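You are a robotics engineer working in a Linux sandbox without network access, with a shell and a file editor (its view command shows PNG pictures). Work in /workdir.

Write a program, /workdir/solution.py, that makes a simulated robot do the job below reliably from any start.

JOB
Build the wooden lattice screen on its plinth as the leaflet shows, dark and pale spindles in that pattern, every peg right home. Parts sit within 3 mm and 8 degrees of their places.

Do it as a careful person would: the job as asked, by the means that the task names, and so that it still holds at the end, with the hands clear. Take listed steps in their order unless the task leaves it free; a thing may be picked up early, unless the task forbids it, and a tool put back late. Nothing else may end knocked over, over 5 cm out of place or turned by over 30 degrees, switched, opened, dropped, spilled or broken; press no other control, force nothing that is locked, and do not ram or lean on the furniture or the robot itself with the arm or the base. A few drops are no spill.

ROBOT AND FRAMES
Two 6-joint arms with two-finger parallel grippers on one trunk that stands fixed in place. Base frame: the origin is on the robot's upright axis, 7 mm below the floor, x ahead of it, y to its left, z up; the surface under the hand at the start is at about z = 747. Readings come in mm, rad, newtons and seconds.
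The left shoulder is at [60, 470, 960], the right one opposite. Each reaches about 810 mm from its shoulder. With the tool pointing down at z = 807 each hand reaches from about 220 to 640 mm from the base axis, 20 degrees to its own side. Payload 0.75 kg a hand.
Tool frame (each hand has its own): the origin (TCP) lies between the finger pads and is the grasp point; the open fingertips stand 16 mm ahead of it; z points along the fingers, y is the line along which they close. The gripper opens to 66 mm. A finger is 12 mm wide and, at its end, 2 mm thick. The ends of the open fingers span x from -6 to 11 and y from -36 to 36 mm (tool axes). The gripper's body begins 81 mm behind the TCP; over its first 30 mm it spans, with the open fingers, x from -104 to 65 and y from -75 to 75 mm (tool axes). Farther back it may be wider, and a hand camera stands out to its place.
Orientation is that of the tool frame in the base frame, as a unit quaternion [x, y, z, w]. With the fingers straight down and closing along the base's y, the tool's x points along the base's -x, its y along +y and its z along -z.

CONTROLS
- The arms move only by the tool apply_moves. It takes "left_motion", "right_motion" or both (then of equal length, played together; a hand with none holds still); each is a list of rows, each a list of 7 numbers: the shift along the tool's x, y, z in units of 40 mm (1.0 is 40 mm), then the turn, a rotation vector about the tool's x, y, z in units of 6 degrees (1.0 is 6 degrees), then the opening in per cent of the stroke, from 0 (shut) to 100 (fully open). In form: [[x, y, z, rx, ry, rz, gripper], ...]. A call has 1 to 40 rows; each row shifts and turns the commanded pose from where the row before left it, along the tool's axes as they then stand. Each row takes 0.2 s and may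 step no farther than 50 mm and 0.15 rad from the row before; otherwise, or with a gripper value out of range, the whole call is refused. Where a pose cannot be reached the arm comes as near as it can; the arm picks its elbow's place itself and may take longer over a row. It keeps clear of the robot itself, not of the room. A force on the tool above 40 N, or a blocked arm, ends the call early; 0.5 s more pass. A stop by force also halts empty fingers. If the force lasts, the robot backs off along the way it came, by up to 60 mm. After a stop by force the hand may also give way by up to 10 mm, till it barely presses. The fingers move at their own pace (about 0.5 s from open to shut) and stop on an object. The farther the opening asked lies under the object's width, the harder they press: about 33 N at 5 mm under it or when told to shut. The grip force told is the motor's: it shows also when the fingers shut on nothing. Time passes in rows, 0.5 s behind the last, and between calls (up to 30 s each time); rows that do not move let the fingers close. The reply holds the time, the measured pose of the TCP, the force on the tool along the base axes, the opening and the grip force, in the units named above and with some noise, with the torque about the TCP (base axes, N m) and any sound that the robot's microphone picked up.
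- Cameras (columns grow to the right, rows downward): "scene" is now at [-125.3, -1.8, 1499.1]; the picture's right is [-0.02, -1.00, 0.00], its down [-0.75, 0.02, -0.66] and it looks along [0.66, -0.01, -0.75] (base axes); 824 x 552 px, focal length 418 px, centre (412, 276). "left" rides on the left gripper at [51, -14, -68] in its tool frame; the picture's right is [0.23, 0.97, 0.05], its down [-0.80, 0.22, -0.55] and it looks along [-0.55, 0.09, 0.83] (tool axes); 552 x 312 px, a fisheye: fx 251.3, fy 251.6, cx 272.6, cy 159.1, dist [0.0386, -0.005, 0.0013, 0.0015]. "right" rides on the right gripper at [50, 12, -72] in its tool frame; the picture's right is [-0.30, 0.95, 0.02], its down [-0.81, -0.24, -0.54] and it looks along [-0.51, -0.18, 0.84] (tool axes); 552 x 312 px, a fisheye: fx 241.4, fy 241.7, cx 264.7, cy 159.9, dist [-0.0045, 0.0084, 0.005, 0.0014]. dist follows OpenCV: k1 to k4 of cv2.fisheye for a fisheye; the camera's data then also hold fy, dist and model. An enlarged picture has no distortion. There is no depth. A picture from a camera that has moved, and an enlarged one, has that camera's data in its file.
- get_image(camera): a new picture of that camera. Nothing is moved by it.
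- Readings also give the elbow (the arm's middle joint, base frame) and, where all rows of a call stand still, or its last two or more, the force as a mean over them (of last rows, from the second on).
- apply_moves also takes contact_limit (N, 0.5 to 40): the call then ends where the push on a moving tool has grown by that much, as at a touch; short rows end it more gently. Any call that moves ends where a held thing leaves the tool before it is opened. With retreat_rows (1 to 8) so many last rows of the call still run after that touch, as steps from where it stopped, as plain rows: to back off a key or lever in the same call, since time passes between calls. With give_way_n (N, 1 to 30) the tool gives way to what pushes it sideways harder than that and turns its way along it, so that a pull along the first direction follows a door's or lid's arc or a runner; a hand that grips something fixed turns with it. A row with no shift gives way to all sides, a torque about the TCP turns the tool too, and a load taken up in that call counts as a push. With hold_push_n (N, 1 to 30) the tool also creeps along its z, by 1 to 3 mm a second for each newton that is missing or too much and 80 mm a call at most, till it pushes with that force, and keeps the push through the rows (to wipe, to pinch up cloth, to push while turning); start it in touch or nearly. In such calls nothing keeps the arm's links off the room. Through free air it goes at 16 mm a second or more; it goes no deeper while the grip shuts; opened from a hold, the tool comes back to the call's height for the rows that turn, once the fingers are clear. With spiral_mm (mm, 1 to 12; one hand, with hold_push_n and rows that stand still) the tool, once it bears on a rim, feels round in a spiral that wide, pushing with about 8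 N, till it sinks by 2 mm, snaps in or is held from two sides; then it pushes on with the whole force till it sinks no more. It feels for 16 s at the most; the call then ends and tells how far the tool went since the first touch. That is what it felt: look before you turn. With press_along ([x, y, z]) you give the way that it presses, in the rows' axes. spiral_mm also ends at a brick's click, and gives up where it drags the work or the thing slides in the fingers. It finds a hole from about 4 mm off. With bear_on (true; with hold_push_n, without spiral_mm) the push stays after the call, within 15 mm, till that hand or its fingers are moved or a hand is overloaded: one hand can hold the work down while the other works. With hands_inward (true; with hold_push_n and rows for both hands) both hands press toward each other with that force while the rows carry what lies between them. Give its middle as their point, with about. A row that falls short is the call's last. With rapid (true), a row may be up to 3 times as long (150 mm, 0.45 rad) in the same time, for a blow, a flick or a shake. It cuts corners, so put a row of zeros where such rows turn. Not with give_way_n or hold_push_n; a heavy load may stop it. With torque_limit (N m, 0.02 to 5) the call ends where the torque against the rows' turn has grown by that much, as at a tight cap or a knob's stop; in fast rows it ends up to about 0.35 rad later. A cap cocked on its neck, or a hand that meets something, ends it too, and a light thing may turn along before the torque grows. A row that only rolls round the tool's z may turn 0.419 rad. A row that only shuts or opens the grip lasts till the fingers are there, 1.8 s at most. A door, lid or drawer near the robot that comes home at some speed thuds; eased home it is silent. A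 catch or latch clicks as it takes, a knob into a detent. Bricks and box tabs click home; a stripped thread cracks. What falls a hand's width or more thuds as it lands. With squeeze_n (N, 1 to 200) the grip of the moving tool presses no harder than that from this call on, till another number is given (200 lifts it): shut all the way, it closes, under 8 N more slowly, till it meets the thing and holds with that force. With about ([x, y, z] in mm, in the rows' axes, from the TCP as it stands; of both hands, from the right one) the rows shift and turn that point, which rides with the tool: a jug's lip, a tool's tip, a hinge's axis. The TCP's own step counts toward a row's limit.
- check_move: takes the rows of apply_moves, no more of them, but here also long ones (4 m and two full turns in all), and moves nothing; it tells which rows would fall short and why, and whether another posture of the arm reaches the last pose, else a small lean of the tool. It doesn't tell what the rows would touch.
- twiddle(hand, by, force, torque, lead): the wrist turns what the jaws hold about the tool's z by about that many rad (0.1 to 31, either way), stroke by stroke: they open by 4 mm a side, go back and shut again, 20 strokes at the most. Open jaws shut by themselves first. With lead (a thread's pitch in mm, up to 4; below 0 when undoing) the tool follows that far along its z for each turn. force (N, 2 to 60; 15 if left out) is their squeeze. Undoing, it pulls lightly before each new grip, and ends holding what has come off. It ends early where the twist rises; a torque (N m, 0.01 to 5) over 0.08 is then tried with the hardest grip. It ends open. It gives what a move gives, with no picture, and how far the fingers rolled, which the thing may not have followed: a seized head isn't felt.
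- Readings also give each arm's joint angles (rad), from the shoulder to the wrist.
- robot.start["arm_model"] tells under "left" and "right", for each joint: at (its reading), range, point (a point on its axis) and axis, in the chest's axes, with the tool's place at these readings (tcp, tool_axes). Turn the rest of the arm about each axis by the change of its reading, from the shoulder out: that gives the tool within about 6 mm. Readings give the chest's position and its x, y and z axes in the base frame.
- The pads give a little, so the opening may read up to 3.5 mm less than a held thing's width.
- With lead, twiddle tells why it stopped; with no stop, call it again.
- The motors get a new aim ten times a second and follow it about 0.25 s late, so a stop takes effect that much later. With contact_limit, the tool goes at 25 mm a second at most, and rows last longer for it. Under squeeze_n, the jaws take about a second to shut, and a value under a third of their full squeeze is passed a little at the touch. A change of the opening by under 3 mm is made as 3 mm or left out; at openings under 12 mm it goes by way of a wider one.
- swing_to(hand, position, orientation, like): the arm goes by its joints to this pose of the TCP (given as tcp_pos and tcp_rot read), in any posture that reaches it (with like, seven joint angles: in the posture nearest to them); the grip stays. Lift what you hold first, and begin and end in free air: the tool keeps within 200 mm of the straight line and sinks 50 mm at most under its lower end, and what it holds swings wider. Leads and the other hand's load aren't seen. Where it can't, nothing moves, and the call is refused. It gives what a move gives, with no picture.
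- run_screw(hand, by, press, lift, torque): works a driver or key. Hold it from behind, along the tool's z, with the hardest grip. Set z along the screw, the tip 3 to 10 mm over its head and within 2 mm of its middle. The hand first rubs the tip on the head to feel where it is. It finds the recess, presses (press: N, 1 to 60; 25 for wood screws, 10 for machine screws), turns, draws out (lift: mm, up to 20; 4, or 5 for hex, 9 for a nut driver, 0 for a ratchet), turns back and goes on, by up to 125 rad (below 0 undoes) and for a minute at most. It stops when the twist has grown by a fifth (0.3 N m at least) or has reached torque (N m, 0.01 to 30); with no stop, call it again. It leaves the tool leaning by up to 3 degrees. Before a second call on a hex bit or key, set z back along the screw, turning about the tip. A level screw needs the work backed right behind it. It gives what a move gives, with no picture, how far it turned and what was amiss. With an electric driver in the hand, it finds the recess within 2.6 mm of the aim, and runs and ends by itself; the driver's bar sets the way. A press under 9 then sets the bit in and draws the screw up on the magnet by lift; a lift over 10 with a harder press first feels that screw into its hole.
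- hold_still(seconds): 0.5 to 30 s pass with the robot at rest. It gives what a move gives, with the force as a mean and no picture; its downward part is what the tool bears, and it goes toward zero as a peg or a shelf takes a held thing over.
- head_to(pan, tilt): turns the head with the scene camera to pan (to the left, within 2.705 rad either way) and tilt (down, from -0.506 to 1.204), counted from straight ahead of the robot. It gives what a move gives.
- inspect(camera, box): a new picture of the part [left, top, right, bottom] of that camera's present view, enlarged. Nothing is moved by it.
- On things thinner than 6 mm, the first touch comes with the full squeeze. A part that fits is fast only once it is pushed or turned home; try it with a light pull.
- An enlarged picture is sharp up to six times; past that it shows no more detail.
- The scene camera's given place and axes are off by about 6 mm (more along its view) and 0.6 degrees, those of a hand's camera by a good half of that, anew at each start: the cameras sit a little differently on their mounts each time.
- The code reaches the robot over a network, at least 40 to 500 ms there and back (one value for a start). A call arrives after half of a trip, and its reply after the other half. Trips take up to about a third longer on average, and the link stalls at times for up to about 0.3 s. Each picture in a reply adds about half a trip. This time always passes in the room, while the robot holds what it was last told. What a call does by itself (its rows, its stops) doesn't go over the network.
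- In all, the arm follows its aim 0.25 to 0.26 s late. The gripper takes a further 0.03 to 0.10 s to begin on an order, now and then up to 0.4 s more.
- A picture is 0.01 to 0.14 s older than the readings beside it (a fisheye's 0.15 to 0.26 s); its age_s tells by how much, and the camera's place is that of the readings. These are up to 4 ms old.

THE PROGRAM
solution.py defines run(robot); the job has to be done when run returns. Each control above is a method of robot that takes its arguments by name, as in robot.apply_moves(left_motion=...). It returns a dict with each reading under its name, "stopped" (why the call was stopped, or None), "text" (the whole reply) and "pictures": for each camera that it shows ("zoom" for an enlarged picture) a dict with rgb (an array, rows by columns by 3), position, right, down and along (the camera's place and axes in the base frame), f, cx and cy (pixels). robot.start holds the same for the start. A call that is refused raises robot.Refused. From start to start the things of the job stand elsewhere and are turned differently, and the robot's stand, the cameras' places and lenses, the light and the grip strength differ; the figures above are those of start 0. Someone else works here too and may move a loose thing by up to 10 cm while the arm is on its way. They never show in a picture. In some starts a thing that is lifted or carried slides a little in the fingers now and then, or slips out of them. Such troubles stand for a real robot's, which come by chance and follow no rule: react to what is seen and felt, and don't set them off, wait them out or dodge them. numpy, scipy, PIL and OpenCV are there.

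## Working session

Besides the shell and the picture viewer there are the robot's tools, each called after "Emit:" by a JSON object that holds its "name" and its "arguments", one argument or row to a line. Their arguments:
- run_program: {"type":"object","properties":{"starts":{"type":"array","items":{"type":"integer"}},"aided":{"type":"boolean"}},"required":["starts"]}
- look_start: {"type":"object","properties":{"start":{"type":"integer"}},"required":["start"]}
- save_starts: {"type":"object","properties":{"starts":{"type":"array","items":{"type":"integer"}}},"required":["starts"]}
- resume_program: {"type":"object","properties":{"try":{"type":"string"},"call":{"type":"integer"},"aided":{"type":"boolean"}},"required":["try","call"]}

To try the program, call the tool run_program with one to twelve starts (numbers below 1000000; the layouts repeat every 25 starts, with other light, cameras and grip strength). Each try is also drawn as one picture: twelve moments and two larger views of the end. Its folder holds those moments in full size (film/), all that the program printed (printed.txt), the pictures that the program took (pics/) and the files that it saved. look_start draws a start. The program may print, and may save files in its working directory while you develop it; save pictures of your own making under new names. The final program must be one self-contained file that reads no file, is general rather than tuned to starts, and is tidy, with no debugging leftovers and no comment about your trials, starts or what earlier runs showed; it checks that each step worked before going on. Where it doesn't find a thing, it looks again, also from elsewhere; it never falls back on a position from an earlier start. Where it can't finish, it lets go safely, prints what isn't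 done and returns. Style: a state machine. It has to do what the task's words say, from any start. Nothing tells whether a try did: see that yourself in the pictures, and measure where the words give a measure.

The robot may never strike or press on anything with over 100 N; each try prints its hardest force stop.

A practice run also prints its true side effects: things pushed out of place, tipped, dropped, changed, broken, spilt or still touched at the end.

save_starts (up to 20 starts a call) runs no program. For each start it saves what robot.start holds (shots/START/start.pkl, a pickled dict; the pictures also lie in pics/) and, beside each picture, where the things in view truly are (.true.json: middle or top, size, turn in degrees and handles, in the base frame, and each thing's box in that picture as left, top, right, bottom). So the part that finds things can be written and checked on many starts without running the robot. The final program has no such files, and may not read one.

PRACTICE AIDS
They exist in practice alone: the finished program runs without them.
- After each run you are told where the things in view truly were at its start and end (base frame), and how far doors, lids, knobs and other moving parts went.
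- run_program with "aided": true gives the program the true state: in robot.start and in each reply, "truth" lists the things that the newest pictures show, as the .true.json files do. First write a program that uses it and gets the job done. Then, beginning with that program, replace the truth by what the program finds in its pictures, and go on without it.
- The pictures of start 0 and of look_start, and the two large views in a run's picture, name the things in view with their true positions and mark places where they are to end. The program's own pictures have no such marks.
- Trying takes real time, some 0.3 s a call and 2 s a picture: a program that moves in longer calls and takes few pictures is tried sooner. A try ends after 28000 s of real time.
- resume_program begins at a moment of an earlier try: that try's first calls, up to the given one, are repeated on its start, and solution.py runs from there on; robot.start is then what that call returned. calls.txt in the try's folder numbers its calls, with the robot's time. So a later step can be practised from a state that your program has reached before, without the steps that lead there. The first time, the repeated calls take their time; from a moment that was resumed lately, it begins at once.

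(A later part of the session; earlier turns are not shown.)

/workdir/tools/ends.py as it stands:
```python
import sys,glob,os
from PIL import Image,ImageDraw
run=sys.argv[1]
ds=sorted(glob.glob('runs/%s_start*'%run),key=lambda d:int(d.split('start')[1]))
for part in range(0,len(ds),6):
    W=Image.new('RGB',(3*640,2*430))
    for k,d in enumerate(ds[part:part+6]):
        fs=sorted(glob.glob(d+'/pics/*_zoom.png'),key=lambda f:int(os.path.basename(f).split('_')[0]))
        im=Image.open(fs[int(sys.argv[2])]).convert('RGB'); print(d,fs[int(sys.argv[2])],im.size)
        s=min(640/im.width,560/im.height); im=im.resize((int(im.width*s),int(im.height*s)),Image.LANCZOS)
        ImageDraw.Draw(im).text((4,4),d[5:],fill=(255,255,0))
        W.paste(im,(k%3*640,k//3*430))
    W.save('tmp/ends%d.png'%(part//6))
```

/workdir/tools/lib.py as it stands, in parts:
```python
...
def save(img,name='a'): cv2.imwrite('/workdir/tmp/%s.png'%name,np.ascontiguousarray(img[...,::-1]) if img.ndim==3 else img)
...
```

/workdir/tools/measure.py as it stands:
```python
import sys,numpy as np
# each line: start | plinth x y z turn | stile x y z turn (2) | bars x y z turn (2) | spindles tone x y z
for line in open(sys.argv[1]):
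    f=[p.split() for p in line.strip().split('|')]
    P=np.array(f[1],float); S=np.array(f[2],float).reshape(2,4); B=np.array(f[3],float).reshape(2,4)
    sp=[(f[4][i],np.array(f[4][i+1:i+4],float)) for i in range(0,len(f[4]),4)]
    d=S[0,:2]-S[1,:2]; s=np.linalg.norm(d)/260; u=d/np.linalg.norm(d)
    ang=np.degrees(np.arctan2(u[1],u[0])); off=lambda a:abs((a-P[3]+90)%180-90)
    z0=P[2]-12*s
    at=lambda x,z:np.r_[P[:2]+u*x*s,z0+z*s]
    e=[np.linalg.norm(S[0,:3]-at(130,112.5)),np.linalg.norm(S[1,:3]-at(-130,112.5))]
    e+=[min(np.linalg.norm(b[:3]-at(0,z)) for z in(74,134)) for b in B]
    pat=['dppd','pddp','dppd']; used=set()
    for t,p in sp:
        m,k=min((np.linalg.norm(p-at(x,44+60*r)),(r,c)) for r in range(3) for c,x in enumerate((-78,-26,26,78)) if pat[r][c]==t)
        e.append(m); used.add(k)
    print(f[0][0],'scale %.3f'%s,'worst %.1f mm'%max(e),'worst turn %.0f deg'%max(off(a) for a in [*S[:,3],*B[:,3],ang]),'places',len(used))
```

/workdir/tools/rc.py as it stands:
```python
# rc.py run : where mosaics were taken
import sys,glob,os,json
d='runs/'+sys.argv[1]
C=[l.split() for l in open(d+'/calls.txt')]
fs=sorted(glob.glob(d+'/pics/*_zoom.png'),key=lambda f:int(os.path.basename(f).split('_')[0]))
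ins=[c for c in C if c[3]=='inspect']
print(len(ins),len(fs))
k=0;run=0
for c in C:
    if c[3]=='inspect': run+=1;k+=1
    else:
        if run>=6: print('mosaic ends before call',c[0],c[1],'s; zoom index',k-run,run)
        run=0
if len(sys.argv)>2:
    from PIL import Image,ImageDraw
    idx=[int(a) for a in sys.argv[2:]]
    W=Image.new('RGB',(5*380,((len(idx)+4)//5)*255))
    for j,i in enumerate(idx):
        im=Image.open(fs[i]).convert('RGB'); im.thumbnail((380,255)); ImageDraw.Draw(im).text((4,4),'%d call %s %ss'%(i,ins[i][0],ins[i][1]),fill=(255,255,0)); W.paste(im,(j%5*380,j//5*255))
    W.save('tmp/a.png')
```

Emit:
{"name": "run_program", "arguments": {
  "starts": [96,97,98,99,100,101,102,103,104,105,107,108]
}}

```text
start 96: the program ran to its end; ended at 1466 s after 985 calls; force stops 0; side effects: none; picture: runs/043_start96/film.png
truly, at the start (base frame, mm): screen plinth middle [485.0, -10.0, 762.0], turned -102.0 degrees; grooved stile middle [393.0, 242.0, 854.0], turned -29.0 degrees; grooved stile middle [411.0, -375.0, 854.0], turned -78.0 degrees; dark spindle middle [595.0, -309.0, 783.0], turned -13.0 degrees; pale spindle middle [402.0, 406.0, 778.0], turned -95.0 degrees; pale spindle middle [525.0, 278.0, 786.0], turned 166.0 degrees; dark spindle middle [531.0, -320.0, 783.0], turned -177.0 degrees; turned bar middle [314.0, -11.0, 760.0], turned -89.0 degrees; pale spindle middle [428.0, -424.0, 778.0], turned -89.0 degrees; dark spindle middle [341.0, 285.0, 778.0], turned -117.0 degrees; dark spindle middle [556.0, -400.0, 760.0], turned 12.0 degrees; pale spindle middle [559.0, 245.0, 778.0], turned 133.0 degrees; turned bar middle [275.0, -268.0, 760.0], turned -91.0 degrees; dark spindle middle [488.0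, -359.0, 786.0], turned -53.0 degrees; pale spindle middle [511.0, 329.0, 786.0], turned 161.0 degrees; pale spindle middle [483.0, -416.0, 778.0], turned -11.0 degrees
truly, at the end (base frame, mm): screen plinth middle [485.0, -9.0, 762.0], turned -102.0 degrees; grooved stile middle [393.0, 243.0, 854.0], turned 150.0 degrees; grooved stile middle [411.0, -375.0, 854.0], turned -78.0 degrees; dark spindle middle [470.0, -84.0, 793.0], turned 5.0 degrees; pale spindle middle [490.0, 16.0, 793.0], turned -131.0 degrees; pale spindle middle [491.0, 14.0, 910.0], turned -146.0 degrees; dark spindle middle [480.0, -35.0, 851.0], turned 123.0 degrees; turned bar middle [485.0, -10.0, 822.0], turned -101.0 degrees; pale spindle middle [470.0, -85.0, 851.0], turned -57.0 degrees; dark spindle middle [500.0, 65.0, 793.0], turned -178.0 degrees; dark spindle middle [381.0, -67.0, 760.0], turned -24.0 degrees; pale spindle middle [574.0, -15.0, 760.0], turned -162.0 degrees; turned bar middle [485.0, -10.0, 880.0], turned -102.0 degrees; dark spindle middle [490.0, 15.0, 851.0], turned -117.0 degrees; pale spindle middle [500.0, 64.0, 851.0], turned 96.0 degrees; pale spindle middle [480.0, -34.0, 793.0], turned -55.0 degrees
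In state engage: the lattice leans.
The screen is not finished. Not in place: pale spindle, dark spindle, stile, stile, rail, crest

start 97: the program ran to its end; ended at 1148 s after 895 calls; force stops 0; side effects: none; picture: runs/043_start97/film.png
truly, at the start (base frame, mm): screen plinth middle [470.0, -13.0, 764.0], turned 97.0 degrees; grooved stile middle [525.0, 301.0, 853.0], turned -89.0 degrees; grooved stile middle [363.0, -373.0, 853.0], turned -87.0 degrees; dark spindle middle [336.0, -293.0, 780.0], turned 106.0 degrees; pale spindle middle [250.0, 306.0, 780.0], turned 170.0 degrees; pale spindle middle [342.0, 356.0, 780.0], turned -56.0 degrees; dark spindle middle [547.0, -322.0, 778.0], turned 164.0 degrees; turned bar middle [275.0, -33.0, 762.0], turned 91.0 degrees; pale spindle middle [381.0, -456.0, 780.0], turned 20.0 degrees; dark spindle middle [295.0, 242.0, 780.0], turned 45.0 degrees; dark spindle middle [422.0, -273.0, 774.0], turned 36.0 degrees; pale spindle middle [475.0, 213.0, 780.0], turned -117.0 degrees; turned bar middle [336.0, -54.0, 762.0], turned 85.0 degrees; dark spindle middle [439.0, -369.0, 787.0], turned 93.0 degrees; pale spindle middle [390.0, 213.0, 780.0], turned 54.0 degrees; pale spindle middle [457.0, -407.0, 780.0], turned -179.0 degrees
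truly, at the end (base frame, mm): screen plinth middle [470.0, -12.0, 764.0], turned 97.0 degrees; grooved stile middle [455.0, 110.0, 860.0], turned -83.0 degrees; grooved stile middle [486.0, -135.0, 860.0], turned 98.0 degrees; dark spindle middle [474.0, -37.0, 851.0], turned -123.0 degrees; pale spindle middle [467.0, 12.0, 908.0], turned -110.0 degrees; pale spindle middle [461.0, 62.0, 851.0], turned -38.0 degrees; dark spindle middle [480.0, -85.0, 908.0], turned -117.0 degrees; turned bar middle [470.0, -12.0, 879.0], turned 98.0 degrees; pale spindle middle [480.0, -86.0, 851.0], turned 8.0 degrees; dark spindle middle [461.0, 62.0, 794.0], turned 1.0 degrees; dark spindle middle [461.0, 62.0, 908.0], turned -32.0 degrees; pale spindle middle [474.0, -36.0, 908.0], turned -128.0 degrees; turned bar middle [471.0, -12.0, 822.0], turned 97.0 degrees; dark spindle middle [480.0, -86.0, 794.0], turned 21.0 degrees; pale spindle middle [467.0, 12.0, 794.0], turned 82.0 degrees; pale spindle middle [474.0, -37.0, 794.0], turned 139.0 degrees
In state lift: the bar has slipped out of the fingers.
The lattice screen is built.

start 98: the program ran to its end; ended at 1589 s after 1133 calls; force stops 0; side effects: none; picture: runs/043_start98/film.png
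truly, at the start (base frame, mm): screen plinth middle [458.0, 40.0, 760.0], turned -63.0 degrees; grooved stile middle [307.0, 306.0, 853.0], turned -166.0 degrees; grooved stile middle [451.0, -302.0, 853.0], turned -85.0 degrees; dark spindle middle [465.0, -213.0, 777.0], turned 54.0 degrees; pale spindle middle [501.0, 342.0, 785.0], turned 101.0 degrees; pale spindle middle [443.0, 331.0, 785.0], turned 101.0 degrees; dark spindle middle [544.0, -331.0, 777.0], turned 85.0 degrees; turned bar middle [327.0, 18.0, 758.0], turned 110.0 degrees; pale spindle middle [452.0, -380.0, 777.0], turned -147.0 degrees; dark spindle middle [338.0, 280.0, 777.0], turned 42.0 degrees; dark spindle middle [589.0, -290.0, 785.0], turned 95.0 degrees; pale spindle middle [552.0, 319.0, 777.0], turned 130.0 degrees; turned bar middle [373.0, 6.0, 758.0], turned 105.0 degrees; dark spindle middle [576.0, -190.0, 777.0], turned 157.0 degrees; pale spindle middle [429.0, 406.0, 782.0], turned -150.0 degrees; pale spindle middle [474.0, -297.0, 775.0], turned 6.0 degrees
truly, at the end (base frame, mm): screen plinth middle [459.0, 40.0, 760.0], turned -63.0 degrees; grooved stile middle [401.0, 154.0, 860.0], turned -63.0 degrees; grooved stile middle [517.0, -75.0, 860.0], turned 117.0 degrees; dark spindle middle [447.0, 62.0, 851.0], turned 121.0 degrees; pale spindle middle [470.0, 17.0, 792.0], turned 25.0 degrees; pale spindle middle [447.0, 62.0, 792.0], turned 77.0 degrees; dark spindle middle [470.0, 17.0, 851.0], turned 32.0 degrees; turned bar middle [458.0, 40.0, 821.0], turned 117.0 degrees; pale spindle middle [493.0, -29.0, 851.0], turned -131.0 degrees; dark spindle middle [493.0, -29.0, 910.0], turned -80.0 degrees; dark spindle middle [424.0, 108.0, 792.0], turned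 170.0 degrees; pale spindle middle [424.0, 108.0, 851.0], turned 166.0 degrees; turned bar middle [458.0, 40.0, 880.0], turned 117.0 degrees; dark spindle middle [494.0, -29.0, 792.0], turned 111.0 degrees; pale spindle middle [470.0, 17.0, 910.0], turned -117.0 degrees; pale spindle middle [447.0, 62.0, 910.0], turned 162.0 degrees
In state carry: the bar has slipped out of the fingers.
The lattice screen is built.

start 99: the program ran to its end; ended at 1166 s after 890 calls; force stops 0; side effects: none; picture: runs/043_start99/film.png
truly, at the start (base frame, mm): screen plinth middle [519.0, 9.0, 766.0], turned -81.0 degrees; grooved stile middle [553.0, 378.0, 859.0], turned -76.0 degrees; grooved stile middle [456.0, -355.0, 859.0], turned -101.0 degrees; dark spindle middle [434.0, -248.0, 783.0], turned -77.0 degrees; pale spindle middle [263.0, 338.0, 783.0], turned 30.0 degrees; pale spindle middle [308.0, 330.0, 783.0], turned 116.0 degrees; dark spindle middle [633.0, -233.0, 764.0], turned -159.0 degrees; turned bar middle [339.0, -4.0, 764.0], turned 97.0 degrees; pale spindle middle [404.0, -378.0, 783.0], turned -27.0 degrees; dark spindle middle [293.0, 251.0, 783.0], turned 39.0 degrees; dark spindle middle [565.0, -316.0, 788.0], turned -171.0 degrees; pale spindle middle [485.0, 336.0, 788.0], turned -169.0 degrees; turned bar middle [432.0, -5.0, 764.0], turned 98.0 degrees; dark spindle middle [494.0, -349.0, 781.0], turned -171.0 degrees; pale spindle middle [397.0, 252.0, 783.0], turned 42.0 degrees; pale spindle middle [640.0, -375.0, 783.0], turned 144.0 degrees
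truly, at the end (base frame, mm): screen plinth middle [519.0, 9.0, 766.0], turned -81.0 degrees; grooved stile middle [499.0, 136.0, 866.0], turned -81.0 degrees; grooved stile middle [539.0, -117.0, 866.0], turned 100.0 degrees; dark spindle middle [531.0, -67.0, 916.0], turned 42.0 degrees; pale spindle middle [515.0, 34.0, 916.0], turned 118.0 degrees; pale spindle middle [507.0, 85.0, 857.0], turned -135.0 degrees; dark spindle middle [515.0, 35.0, 857.0], turned -77.0 degrees; turned bar middle [519.0, 9.0, 886.0], turned 99.0 degrees; pale spindle middle [523.0, -16.0, 798.0], turned 42.0 degrees; dark spindle middle [523.0, -16.0, 857.0], turned -103.0 degrees; dark spindle middle [531.0, -67.0, 798.0], turned 127.0 degrees; pale spindle middle [523.0, -16.0, 916.0], turned 150.0 degrees; turned bar middle [519.0, 9.0, 827.0], turned 99.0 degrees; dark spindle middle [507.0, 85.0, 916.0], turned -74.0 degrees; pale spindle middle [515.0, 35.0, 798.0], turned 81.0 degrees; pale spindle middle [531.0, -67.0, 857.0], turned 135.0 degrees
The lattice screen is built.

start 100: the program ran to its end; ended at 1178 s after 910 calls; force stops 0; side effects: none; picture: runs/043_start100/film.png
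truly, at the start (base frame, mm): screen plinth middle [482.0, -7.0, 768.0], turned -71.0 degrees; grooved stile middle [370.0, 269.0, 857.0], turned -106.0 degrees; grooved stile middle [433.0, -358.0, 857.0], turned 70.0 degrees; dark spindle middle [384.0, -278.0, 784.0], turned 18.0 degrees; pale spindle middle [264.0, 327.0, 784.0], turned -90.0 degrees; pale spindle middle [399.0, 386.0, 784.0], turned -135.0 degrees; dark spindle middle [575.0, -252.0, 767.0], turned 9.0 degrees; turned bar middle [319.0, -167.0, 766.0], turned 95.0 degrees; pale spindle middle [440.0, -401.0, 784.0], turned -112.0 degrees; dark spindle middle [277.0, 270.0, 784.0], turned 31.0 degrees; dark spindle middle [478.0, -262.0, 784.0], turned -96.0 degrees; pale spindle middle [483.0, 256.0, 784.0], turned 171.0 degrees; turned bar middle [369.0, -30.0, 766.0], turned -79.0 degrees; dark spindle middle [552.0, -251.0, 784.0], turned -52.0 degrees; pale spindle middle [406.0, 247.0, 784.0], turned -174.0 degrees; pale spindle middle [601.0, -390.0, 784.0], turned 99.0 degrees
truly, at the end (base frame, mm): screen plinth middle [482.0, -7.0, 768.0], turned -71.0 degrees; grooved stile middle [442.0, 108.0, 864.0], turned -71.0 degrees; grooved stile middle [522.0, -123.0, 864.0], turned 110.0 degrees; dark spindle middle [490.0, -30.0, 855.0], turned 47.0 degrees; pale spindle middle [490.0, -30.0, 911.0], turned -11.0 degrees; pale spindle middle [458.0, 63.0, 855.0], turned -124.0 degrees; dark spindle middle [458.0, 63.0, 911.0], turned -176.0 degrees; turned bar middle [482.0, -7.0, 883.0], turned 109.0 degrees; pale spindle middle [506.0, -76.0, 855.0], turned -55.0 degrees; dark spindle middle [474.0, 16.0, 855.0], turned -104.0 degrees; dark spindle middle [506.0, -76.0, 911.0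], turned 3.0 degrees; pale spindle middle [474.0, 16.0, 798.0], turned -140.0 degrees; turned bar middle [482.0, -7.0, 827.0], turned -71.0 degrees; dark spindle middle [506.0, -77.0, 798.0], turned -34.0 degrees; pale spindle middle [474.0, 16.0, 911.0], turned -25.0 degrees; pale spindle middle [490.0, -30.0, 798.0], turned 108.0 degrees
The lattice screen is built.

start 101: the program ran to its end; ended at 1240 s after 920 calls; force stops 0; side effects: none; picture: runs/043_start101/film.png
truly, at the start (base frame, mm): screen plinth middle [514.0, -31.0, 754.0], turned -110.0 degrees; grooved stile middle [646.0, 281.0, 846.0], turned -100.0 degrees; grooved stile middle [326.0, -353.0, 846.0], turned -102.0 degrees; dark spindle middle [299.0, -302.0, 770.0], turned -7.0 degrees; pale spindle middle [467.0, 309.0, 768.0], turned 164.0 degrees; pale spindle middle [518.0, 334.0, 770.0], turned 69.0 degrees; dark spindle middle [406.0, -433.0, 770.0], turned -120.0 degrees; turned bar middle [333.0, -1.0, 752.0], turned 77.0 degrees; pale spindle middle [293.0, -384.0, 770.0], turned 50.0 degrees; dark spindle middle [440.0, 232.0, 770.0], turned 148.0 degrees; dark spindle middle [408.0, -271.0, 768.0], turned 150.0 degrees; pale spindle middle [674.0, 213.0, 770.0], turned 94.0 degrees; turned bar middle [375.0, -27.0, 752.0], turned 71.0 degrees; dark spindle middle [490.0, -295.0, 755.0], turned 157.0 degrees; pale spindle middle [501.0, 252.0, 778.0], turned -100.0 degrees; pale spindle middle [342.0, -263.0, 764.0], turned -151.0 degrees
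truly, at the end (base frame, mm): screen plinth middle [513.0, -31.0, 754.0], turned -110.0 degrees; grooved stile middle [557.0, 89.0, 853.0], turned -110.0 degrees; grooved stile middle [469.0, -151.0, 853.0], turned 70.0 degrees; dark spindle middle [522.0, -8.0, 844.0], turned 46.0 degrees; pale spindle middle [521.0, -7.0, 903.0], turned 122.0 degrees; pale spindle middle [539.0, 41.0, 844.0], turned 140.0 degrees; dark spindle middle [487.0, -103.0, 785.0], turned -137.0 degrees; turned bar middle [513.0, -31.0, 873.0], turned 70.0 degrees; pale spindle middle [504.0, -55.0, 785.0], turned 40.0 degrees; dark spindle middle [539.0, 41.0, 903.0], turned -151.0 degrees; dark spindle middle [504.0, -56.0, 844.0], turned 136.0 degrees; pale spindle middle [486.0, -104.0, 844.0], turned 21.0 degrees; turned bar middle [513.0, -31.0, 814.0], turned 70.0 degrees; dark spindle middle [486.0, -104.0, 903.0], turned -133.0 degrees; pale spindle middle [522.0, -7.0, 785.0], turned -128.0 degrees; pale spindle middle [504.0, -55.0, 903.0], turned 154.0 degrees
The lattice screen is built.

start 102: the program ran to its end; ended at 1375 s after 1007 calls; force stops 0; side effects: none; picture: runs/043_start102/film.png
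truly, at the start (base frame, mm): screen plinth middle [476.0, -135.0, 760.0], turned -92.0 degrees; grooved stile middle [404.0, 206.0, 854.0], turned 71.0 degrees; grooved stile middle [340.0, -452.0, 854.0], turned 117.0 degrees; dark spindle middle [308.0, -343.0, 758.0], turned -47.0 degrees; pale spindle middle [383.0, 273.0, 777.0], turned -143.0 degrees; pale spindle middle [569.0, 179.0, 782.0], turned -15.0 degrees; dark spindle middle [368.0, -506.0, 777.0], turned -167.0 degrees; turned bar middle [300.0, -224.0, 758.0], turned -98.0 degrees; pale spindle middle [253.0, -431.0, 777.0], turned 138.0 degrees; dark spindle middle [291.0, 140.0, 777.0], turned -116.0 degrees; dark spindle middle [423.0, -349.0, 777.0], turned -45.0 degrees; pale spindle middle [497.0, 231.0, 785.0], turned -75.0 degrees; turned bar middle [348.0, -120.0, 758.0], turned -78.0 degrees; dark spindle middle [409.0, -433.0, 782.0], turned -91.0 degrees; pale spindle middle [446.0, 132.0, 777.0], turned 160.0 degrees; pale spindle middle [437.0, -541.0, 777.0], turned 156.0 degrees
truly, at the end (base frame, mm): screen plinth middle [477.0, -135.0, 760.0], turned -92.0 degrees; grooved stile middle [483.0, -5.0, 861.0], turned -91.0 degrees; grooved stile middle [472.0, -265.0, 861.0], turned 87.0 degrees; dark spindle middle [478.0, -109.0, 852.0], turned -108.0 degrees; pale spindle middle [481.0, -57.0, 852.0], turned 174.0 degrees; pale spindle middle [476.0, -161.0, 912.0], turned -60.0 degrees; dark spindle middle [474.0, -213.0, 912.0], turned -109.0 degrees; turned bar middle [477.0, -135.0, 822.0], turned -93.0 degrees; pale spindle middle [476.0, -161.0, 792.0], turned -114.0 degrees; dark spindle middle [474.0, -213.0, 792.0], turned -118.0 degrees; dark spindle middle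 [481.0, -57.0, 792.0], turned 35.0 degrees; pale spindle middle [478.0, -109.0, 912.0], turned -58.0 degrees; turned bar middle [477.0, -135.0, 882.0], turned -93.0 degrees; dark spindle middle [476.0, -161.0, 852.0], turned 72.0 degrees; pale spindle middle [474.0, -213.0, 852.0], turned 98.0 degrees; pale spindle middle [478.0, -109.0, 792.0], turned -157.0 degrees
In state review: parts have left their places.
The lattice screen is built.

start 103: the program ran to its end; ended at 1167 s after 999 calls; force stops 0; side effects: none; picture: runs/043_start103/film.png
truly, at the start (base frame, mm): screen plinth middle [542.0, -109.0, 757.0], turned -97.0 degrees; grooved stile middle [506.0, 193.0, 849.0], turned 155.0 degrees; grooved stile middle [377.0, -433.0, 849.0], turned -90.0 degrees; dark spindle middle [325.0, -312.0, 773.0], turned 63.0 degrees; pale spindle middle [510.0, 293.0, 773.0], turned 84.0 degrees; pale spindle middle [563.0, 327.0, 773.0], turned -135.0 degrees; dark spindle middle [519.0, -403.0, 778.0], turned 142.0 degrees; turned bar middle [376.0, -59.0, 755.0], turned 83.0 degrees; pale spindle middle [285.0, -355.0, 773.0], turned 55.0 degrees; dark spindle middle [441.0, 258.0, 773.0], turned 6.0 degrees; dark spindle middle [421.0, -335.0, 773.0], turned -43.0 degrees; pale spindle middle [629.0, 144.0, 773.0], turned 17.0 degrees; turned bar middle [441.0, -57.0, 755.0], turned 65.0 degrees; dark spindle middle [495.0, -349.0, 773.0], turned -117.0 degrees; pale spindle middle [543.0, 137.0, 759.0], turned -8.0 degrees; pale spindle middle [463.0, -504.0, 773.0], turned 180.0 degrees
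truly, at the end (base frame, mm): screen plinth middle [543.0, -109.0, 757.0], turned -97.0 degrees; grooved stile middle [559.0, 18.0, 856.0], turned -99.0 degrees; grooved stile middle [527.0, -235.0, 856.0], turned 82.0 degrees; dark spindle middle [552.0, -33.0, 788.0], turned 158.0 degrees; pale spindle middle [552.0, -33.0, 847.0], turned 86.0 degrees; pale spindle middle [534.0, -185.0, 847.0], turned 158.0 degrees; dark spindle middle [546.0, -84.0, 847.0], turned 94.0 degrees; turned bar middle [543.0, -109.0, 876.0], turned 83.0 degrees; pale spindle middle [546.0, -84.0, 788.0], turned 177.0 degrees; dark spindle middle [552.0, -33.0, 905.0], turned 3.0 degrees; dark spindle middle [534.0, -185.0, 788.0], turned -42.0 degrees; pale spindle middle [546.0, -84.0, 905.0], turned -15.0 degrees; turned bar middle [543.0, -109.0, 817.0], turned 83.0 degrees; dark spindle middle [540.0, -134.0, 847.0], turned -173.0 degrees; pale spindle middle [540.0, -134.0, 905.0], turned 8.0 degrees; pale spindle middle [540.0, -134.0, 788.0], turned 168.0 degrees
The lattice screen is built.

start 104: the program ran to its end; ended at 1258 s after 947 calls; force stops 0; side effects: none; picture: runs/043_start104/film.png
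truly, at the start (base frame, mm): screen plinth middle [522.0, 20.0, 752.0], turned 72.0 degrees; grooved stile middle [592.0, 378.0, 839.0], turned 111.0 degrees; grooved stile middle [584.0, -270.0, 839.0], turned 83.0 degrees; dark spindle middle [370.0, -255.0, 768.0], turned -82.0 degrees; pale spindle middle [350.0, 354.0, 768.0], turned 94.0 degrees; pale spindle middle [434.0, 426.0, 768.0], turned 100.0 degrees; dark spindle middle [450.0, -304.0, 775.0], turned -97.0 degrees; turned bar middle [319.0, 31.0, 750.0], turned 85.0 degrees; pale spindle middle [401.0, -386.0, 768.0], turned 79.0 degrees; dark spindle middle [305.0, 317.0, 768.0], turned -150.0 degrees; dark spindle middle [435.0, -219.0, 768.0], turned -7.0 degrees; pale spindle middle [527.0, 317.0, 775.0], turned 82.0 degrees; turned bar middle [404.0, 5.0, 750.0], turned 83.0 degrees; dark spindle middle [525.0, -229.0, 768.0], turned -4.0 degrees; pale spindle middle [481.0, 274.0, 759.0], turned 170.0 degrees; pale spindle middle [568.0, -388.0, 751.0], turned 166.0 degrees
truly, at the end (base frame, mm): screen plinth middle [521.0, 21.0, 752.0], turned 71.0 degrees; grooved stile middle [559.0, 134.0, 846.0], turned -109.0 degrees; grooved stile middle [482.0, -93.0, 846.0], turned 71.0 degrees; dark spindle middle [513.0, -3.0, 837.0], turned -30.0 degrees; pale spindle middle [528.0, 43.0, 782.0], turned 123.0 degrees; pale spindle middle [513.0, -2.0, 782.0], turned 36.0 degrees; dark spindle middle [543.0, 88.0, 892.0], turned -15.0 degrees; turned bar middle [520.0, 20.0, 865.0], turned 71.0 degrees; pale spindle middle [497.0, -48.0, 837.0], turned 151.0 degrees; dark spindle middle [543.0, 89.0, 782.0], turned -179.0 degrees; dark spindle middle [497.0, -48.0, 782.0], turned -34.0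 degrees; pale spindle middle [544.0, 88.0, 837.0], turned 24.0 degrees; turned bar middle [520.0, 20.0, 809.0], turned 71.0 degrees; dark spindle middle [497.0, -48.0, 892.0], turned -12.0 degrees; pale spindle middle [528.0, 43.0, 892.0], turned 134.0 degrees; pale spindle middle [513.0, -2.0, 892.0], turned -43.0 degrees
The lattice screen is built.

start 105: the program ran to its end; ended at 1111 s after 902 calls; force stops 0; side effects: none; picture: runs/043_start105/film.png
truly, at the start (base frame, mm): screen plinth middle [491.0, 23.0, 769.0], turned -76.0 degrees; grooved stile middle [525.0, 383.0, 862.0], turned -78.0 degrees; grooved stile middle [420.0, -358.0, 862.0], turned -16.0 degrees; dark spindle middle [427.0, -251.0, 785.0], turned 80.0 degrees; pale spindle middle [341.0, 405.0, 767.0], turned -168.0 degrees; pale spindle middle [401.0, 413.0, 785.0], turned 29.0 degrees; dark spindle middle [539.0, -230.0, 767.0], turned -163.0 degrees; turned bar middle [314.0, 5.0, 767.0], turned 94.0 degrees; pale spindle middle [438.0, -409.0, 785.0], turned -1.0 degrees; dark spindle middle [287.0, 277.0, 767.0], turned 102.0 degrees; dark spindle middle [555.0, -331.0, 793.0], turned 101.0 degrees; pale spindle middle [520.0, 285.0, 785.0], turned 133.0 degrees; turned bar middle [364.0, -14.0, 767.0], turned 91.0 degrees; dark spindle middle [604.0, -188.0, 767.0], turned 30.0 degrees; pale spindle middle [380.0, 327.0, 790.0], turned 43.0 degrees; pale spindle middle [487.0, -290.0, 783.0], turned 26.0 degrees
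truly, at the end (base frame, mm): screen plinth middle [491.0, 23.0, 769.0], turned -76.0 degrees; grooved stile middle [460.0, 147.0, 868.0], turned -76.0 degrees; grooved stile middle [521.0, -102.0, 868.0], turned 104.0 degrees; dark spindle middle [497.0, -2.0, 859.0], turned -45.0 degrees; pale spindle middle [497.0, -2.0, 918.0], turned -121.0 degrees; pale spindle middle [497.0, -2.0, 800.0], turned -56.0 degrees; dark spindle middle [510.0, -52.0, 918.0], turned 9.0 degrees; turned bar middle [491.0, 23.0, 889.0], turned 104.0 degrees; pale spindle middle [510.0, -52.0, 859.0], turned 34.0 degrees; dark spindle middle [484.0, 47.0, 859.0], turned -1.0 degrees; dark spindle middle [509.0, -52.0, 800.0], turned 117.0 degrees; pale spindle middle [484.0, 47.0, 800.0], turned 59.0 degrees; turned bar middle [491.0, 23.0, 830.0], turned 104.0 degrees; dark spindle middle [472.0, 97.0, 918.0], turned 168.0 degrees; pale spindle middle [472.0, 97.0, 859.0], turned 78.0 degrees; pale spindle middle [484.0, 48.0, 918.0], turned -141.0 degrees
In state approach: the bar is no longer where it was.
The lattice screen is built.

start 107: the program ran to its end; ended at 1290 s after 974 calls; force stops 0; side effects: none; picture: runs/043_start107/film.png
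truly, at the start (base frame, mm): screen plinth middle [485.0, -23.0, 752.0], turned -110.0 degrees; grooved stile middle [634.0, 293.0, 844.0], turned 26.0 degrees; grooved stile middle [561.0, -307.0, 844.0], turned 155.0 degrees; dark spindle middle [383.0, -252.0, 759.0], turned 161.0 degrees; pale spindle middle [324.0, 334.0, 768.0], turned 6.0 degrees; pale spindle middle [480.0, 401.0, 768.0], turned -68.0 degrees; dark spindle middle [421.0, -416.0, 768.0], turned 105.0 degrees; turned bar middle [328.0, -45.0, 750.0], turned -89.0 degrees; pale spindle middle [368.0, -415.0, 768.0], turned -148.0 degrees; dark spindle middle [434.0, 270.0, 776.0], turned 139.0 degrees; dark spindle middle [551.0, 268.0, 776.0], turned -72.0 degrees; pale spindle middle [425.0, -303.0, 776.0], turned -173.0 degrees; turned bar middle [382.0, 4.0, 750.0], turned 84.0 degrees; dark spindle middle [469.0, -320.0, 767.0], turned 33.0 degrees; pale spindle middle [492.0, 269.0, 776.0], turned 15.0 degrees; pale spindle middle [536.0, -420.0, 750.0], turned 175.0 degrees
truly, at the end (base frame, mm): screen plinth middle [486.0, -23.0, 752.0], turned -110.0 degrees; grooved stile middle [529.0, 97.0, 850.0], turned -111.0 degrees; grooved stile middle [442.0, -141.0, 850.0], turned 70.0 degrees; dark spindle middle [477.0, -46.0, 841.0], turned 90.0 degrees; pale spindle middle [512.0, 49.0, 841.0], turned 26.0 degrees; pale spindle middle [460.0, -94.0, 841.0], turned -100.0 degrees; dark spindle middle [460.0, -94.0, 783.0], turned 167.0 degrees; turned bar middle [486.0, -23.0, 870.0], turned -110.0 degrees; pale spindle middle [495.0, 1.0, 783.0], turned -65.0 degrees; dark spindle middle [495.0, 1.0, 841.0], turned 117.0 degrees; dark spindle middle [512.0, 49.0, 783.0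], turned -89.0 degrees; pale spindle middle [477.0, -46.0, 783.0], turned -114.0 degrees; turned bar middle [486.0, -23.0, 812.0], turned 70.0 degrees; dark spindle middle [459.0, -94.0, 900.0], turned 27.0 degrees; pale spindle middle [494.0, 1.0, 900.0], turned -14.0 degrees; pale spindle middle [477.0, -47.0, 900.0], turned -144.0 degrees
In state approach: the rail is no longer where it was.
The lattice screen is built.

start 108: the program ran to its end; ended at 1251 s after 1019 calls; force stops 0; side effects: none; picture: runs/043_start108/film.png
truly, at the start (base frame, mm): screen plinth middle [559.0, 45.0, 758.0], turned -97.0 degrees; grooved stile middle [396.0, 317.0, 852.0], turned 77.0 degrees; grooved stile middle [481.0, -301.0, 852.0], turned 139.0 degrees; dark spindle middle [432.0, -269.0, 775.0], turned 36.0 degrees; pale spindle middle [372.0, 341.0, 780.0], turned -9.0 degrees; pale spindle middle [441.0, 442.0, 775.0], turned 110.0 degrees; dark spindle middle [523.0, -369.0, 775.0], turned 136.0 degrees; turned bar middle [338.0, 36.0, 756.0], turned -74.0 degrees; pale spindle middle [382.0, -298.0, 775.0], turned 48.0 degrees; dark spindle middle [617.0, 434.0, 756.0], turned 14.0 degrees; dark spindle middle [480.0, -214.0, 775.0], turned 57.0 degrees; turned bar middle [415.0, 8.0, 756.0], turned -70.0 degrees; dark spindle middle [559.0, -285.0, 783.0], turned 125.0 degrees; pale spindle middle [535.0, 373.0, 783.0], turned 91.0 degrees; pale spindle middle [589.0, -342.0, 775.0], turned 22.0 degrees; dark spindle middle [506.0, 435.0, 775.0], turned -19.0 degrees
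truly, at the end (base frame, mm): screen plinth middle [559.0, 45.0, 758.0], turned -97.0 degrees; grooved stile middle [574.0, 174.0, 859.0], turned -97.0 degrees; grooved stile middle [544.0, -83.0, 859.0], turned 83.0 degrees; dark spindle middle [556.0, 19.0, 849.0], turned 69.0 degrees; pale spindle middle [556.0, 20.0, 909.0], turned 18.0 degrees; pale spindle middle [556.0, 20.0, 789.0], turned 38.0 degrees; dark spindle middle [550.0, -32.0, 789.0], turned 131.0 degrees; turned bar middle [559.0, 45.0, 819.0], turned -97.0 degrees; pale spindle middle [550.0, -32.0, 849.0], turned 35.0 degrees; dark spindle middle [562.0, 71.0, 849.0], turned -80.0 degrees; dark spindle middle [550.0, -32.0, 909.0], turned 71.0 degrees; pale spindle middle [568.0, 122.0, 849.0], turned 126.0 degrees; turned bar middle [559.0, 45.0, 879.0], turned -96.0 degrees; dark spindle middle [568.0, 122.0, 909.0], turned 110.0 degrees; pale spindle middle [562.0, 71.0, 789.0], turned 126.0 degrees; pale spindle middle [562.0, 71.0, 909.0], turned 72.0 degrees
In state check: the bar does not sit right.
The lattice screen is built.
```

```bash
cd /workdir
cat > tmp/t043.txt <<'E'
97|470 -12 764 97|455 110 860 -83 486 -135 860 98|470 -12 879 98 471 -12 822 97|d 474 -37 851 p 467 12 908 p 461 62 851 d 480 -85 908 p 480 -86 851 d 461 62 794 d 461 62 908 p 474 -36 908 d 480 -86 794 p 467 12 794 p 474 -37 794
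98|459 40 760 -63|401 154 860 -63 517 -75 860 117|458 40 821 117 458 40 880 117|d 447 62 851 p 470 17 792 p 447 62 792 d 470 17 851 p 493 -29 851 d 493 -29 910 d 424 108 792 p 424 108 851 d 494 -29 792 p 470 17 910 p 447 62 910
99|519 9 766 -81|499 136 866 -81 539 -117 866 100|519 9 886 99 519 9 827 99|d 531 -67 916 p 515 34 916 p 507 85 857 d 515 35 857 p 523 -16 798 d 523 -16 857 d 531 -67 798 p 523 -16 916 d 507 85 916 p 515 35 798 p 531 -67 857
100|482 -7 768 -71|442 108 864 -71 522 -123 864 110|482 -7 883 109 482 -7 827 -71|d 490 -30 855 p 490 -30 911 p 458 63 855 d 458 63 911 p 506 -76 855 d 474 16 855 d 506 -76 911 p 474 16 798 d 506 -77 798 p 474 16 911 p 490 -30 798
101|513 -31 754 -110|557 89 853 -110 469 -151 853 70|513 -31 873 70 513 -31 814 70|d 522 -8 844 p 521 -7 903 p 539 41 844 d 487 -103 785 p 504 -55 785 d 539 41 903 d 504 -56 844 p 486 -104 844 d 486 -104 903 p 522 -7 785 p 504 -55 903
102|477 -135 760 -92|483 -5 861 -91 472 -265 861 87|477 -135 822 -93 477 -135 882 -93|d 478 -109 852 p 481 -57 852 p 476 -161 912 d 474 -213 912 p 476 -161 792 d 474 -213 792 d 481 -57 792 p 478 -109 912 d 476 -161 852 p 474 -213 852 p 478 -109 792
103|543 -109 757 -97|559 18 856 -99 527 -235 856 82|543 -109 876 83 543 -109 817 83|d 552 -33 788 p 552 -33 847 p 534 -185 847 d 546 -84 847 p 546 -84 788 d 552 -33 905 d 534 -185 788 p 546 -84 905 d 540 -134 847 p 540 -134 905 p 540 -134 788
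104|521 21 752 71|559 134 846 -109 482 -93 846 71|520 20 865 71 520 20 809 71|d 513 -3 837 p 528 43 782 p 513 -2 782 d 543 88 892 p 497 -48 837 d 543 89 782 d 497 -48 782 p 544 88 837 d 497 -48 892 p 528 43 892 p 513 -2 892
105|491 23 769 -76|460 147 868 -76 521 -102 868 104|491 23 889 104 491 23 830 104|d 497 -2 859 p 497 -2 918 p 497 -2 800 d 510 -52 918 p 510 -52 859 d 484 47 859 d 509 -52 800 p 484 47 800 d 472 97 918 p 472 97 859 p 484 48 918
107|486 -23 752 -110|529 97 850 -111 442 -141 850 70|486 -23 870 -110 486 -23 812 70|d 477 -46 841 p 512 49 841 p 460 -94 841 d 460 -94 783 p 495 1 783 d 495 1 841 d 512 49 783 p 477 -46 783 d 459 -94 900 p 494 1 900 p 477 -47 900
108|559 45 758 -97|574 174 859 -97 544 -83 859 83|559 45 819 -97 559 45 879 -96|d 556 19 849 p 556 20 909 p 556 20 789 d 550 -32 789 p 550 -32 849 d 562 71 849 d 550 -32 909 p 568 122 849 d 568 122 909 p 562 71 789 p 562 71 909
E
python3 tools/measure.py tmp/t043.txt; python3 tools/rc.py 043_start96; python3 tools/ends.py 043 -1 >/dev/null;  python3 - <<'E'
from PIL import Image
a=Image.open('tmp/ends0.png');b=Image.open('tmp/ends1.png')
W=Image.new('RGB',(1920,1720));W.paste(a,(0,0));W.paste(b,(0,860));W.resize((1600,1433),Image.LANCZOS).save('tmp/b.png')
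E
```

```text
97 scale 0.950 worst 1.3 mm worst turn 1 deg places 11
98 scale 0.987 worst 1.1 mm worst turn 0 deg places 11
99 scale 0.985 worst 1.1 mm worst turn 1 deg places 11
100 scale 0.940 worst 1.6 mm worst turn 1 deg places 11
101 scale 0.983 worst 1.3 mm worst turn 0 deg places 11
102 scale 1.001 worst 0.7 mm worst turn 1 deg places 11
103 scale 0.981 worst 1.2 mm worst turn 2 deg places 11
104 scale 0.922 worst 1.6 mm worst turn 0 deg places 11
105 scale 0.986 worst 1.5 mm worst turn 0 deg places 11
107 scale 0.975 worst 1.1 mm worst turn 1 deg places 11
108 scale 0.995 worst 1.1 mm worst turn 1 deg places 11
346 346
mosaic ends before call 16 14.5 s; zoom index 0 8
mosaic ends before call 95 170.1 s; zoom index 26 9
mosaic ends before call 698 958.1 s; zoom index 222 12
mosaic ends before call 785 1099.9 s; zoom index 256 10
mosaic ends before call 825 1171.5 s; zoom index 274 8
mosaic ends before call 862 1226.9 s; zoom index 290 8
mosaic ends before call 901 1296.1 s; zoom index 306 8
mosaic ends before call 942 1374.5 s; zoom index 322 8
```

View /workdir/tmp/b.png

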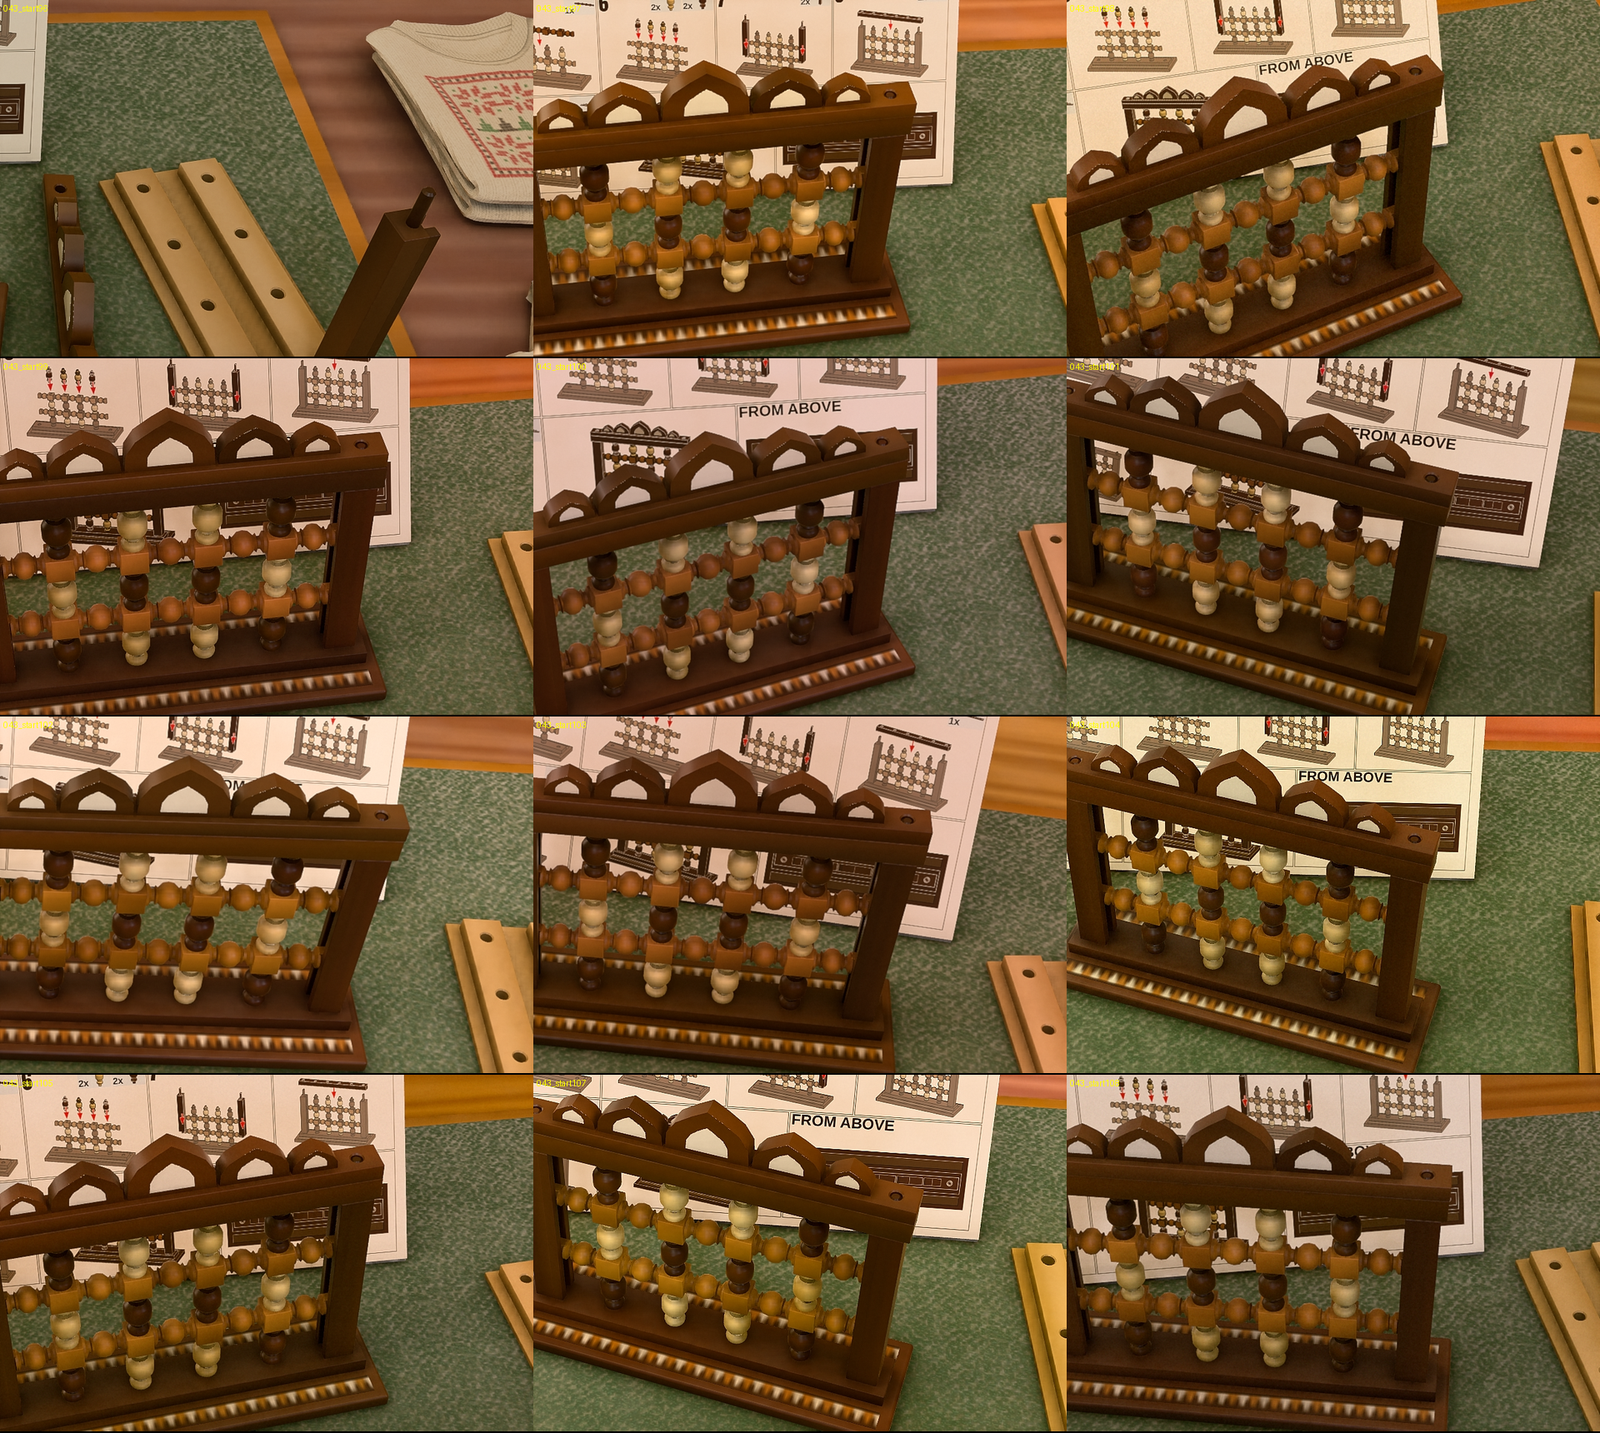

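```bash
cd /workdir; python3 tools/rc.py 043_start96 204 206 208 210 211 212 214 215 216 217 218 219 220 221 222 223 232 233 246 247 248 250 251 252 254 | tail -0
```

```text
Exception ignored on flushing sys.stdout:
BrokenPipeError: [Errno 32] Broken pipe
```

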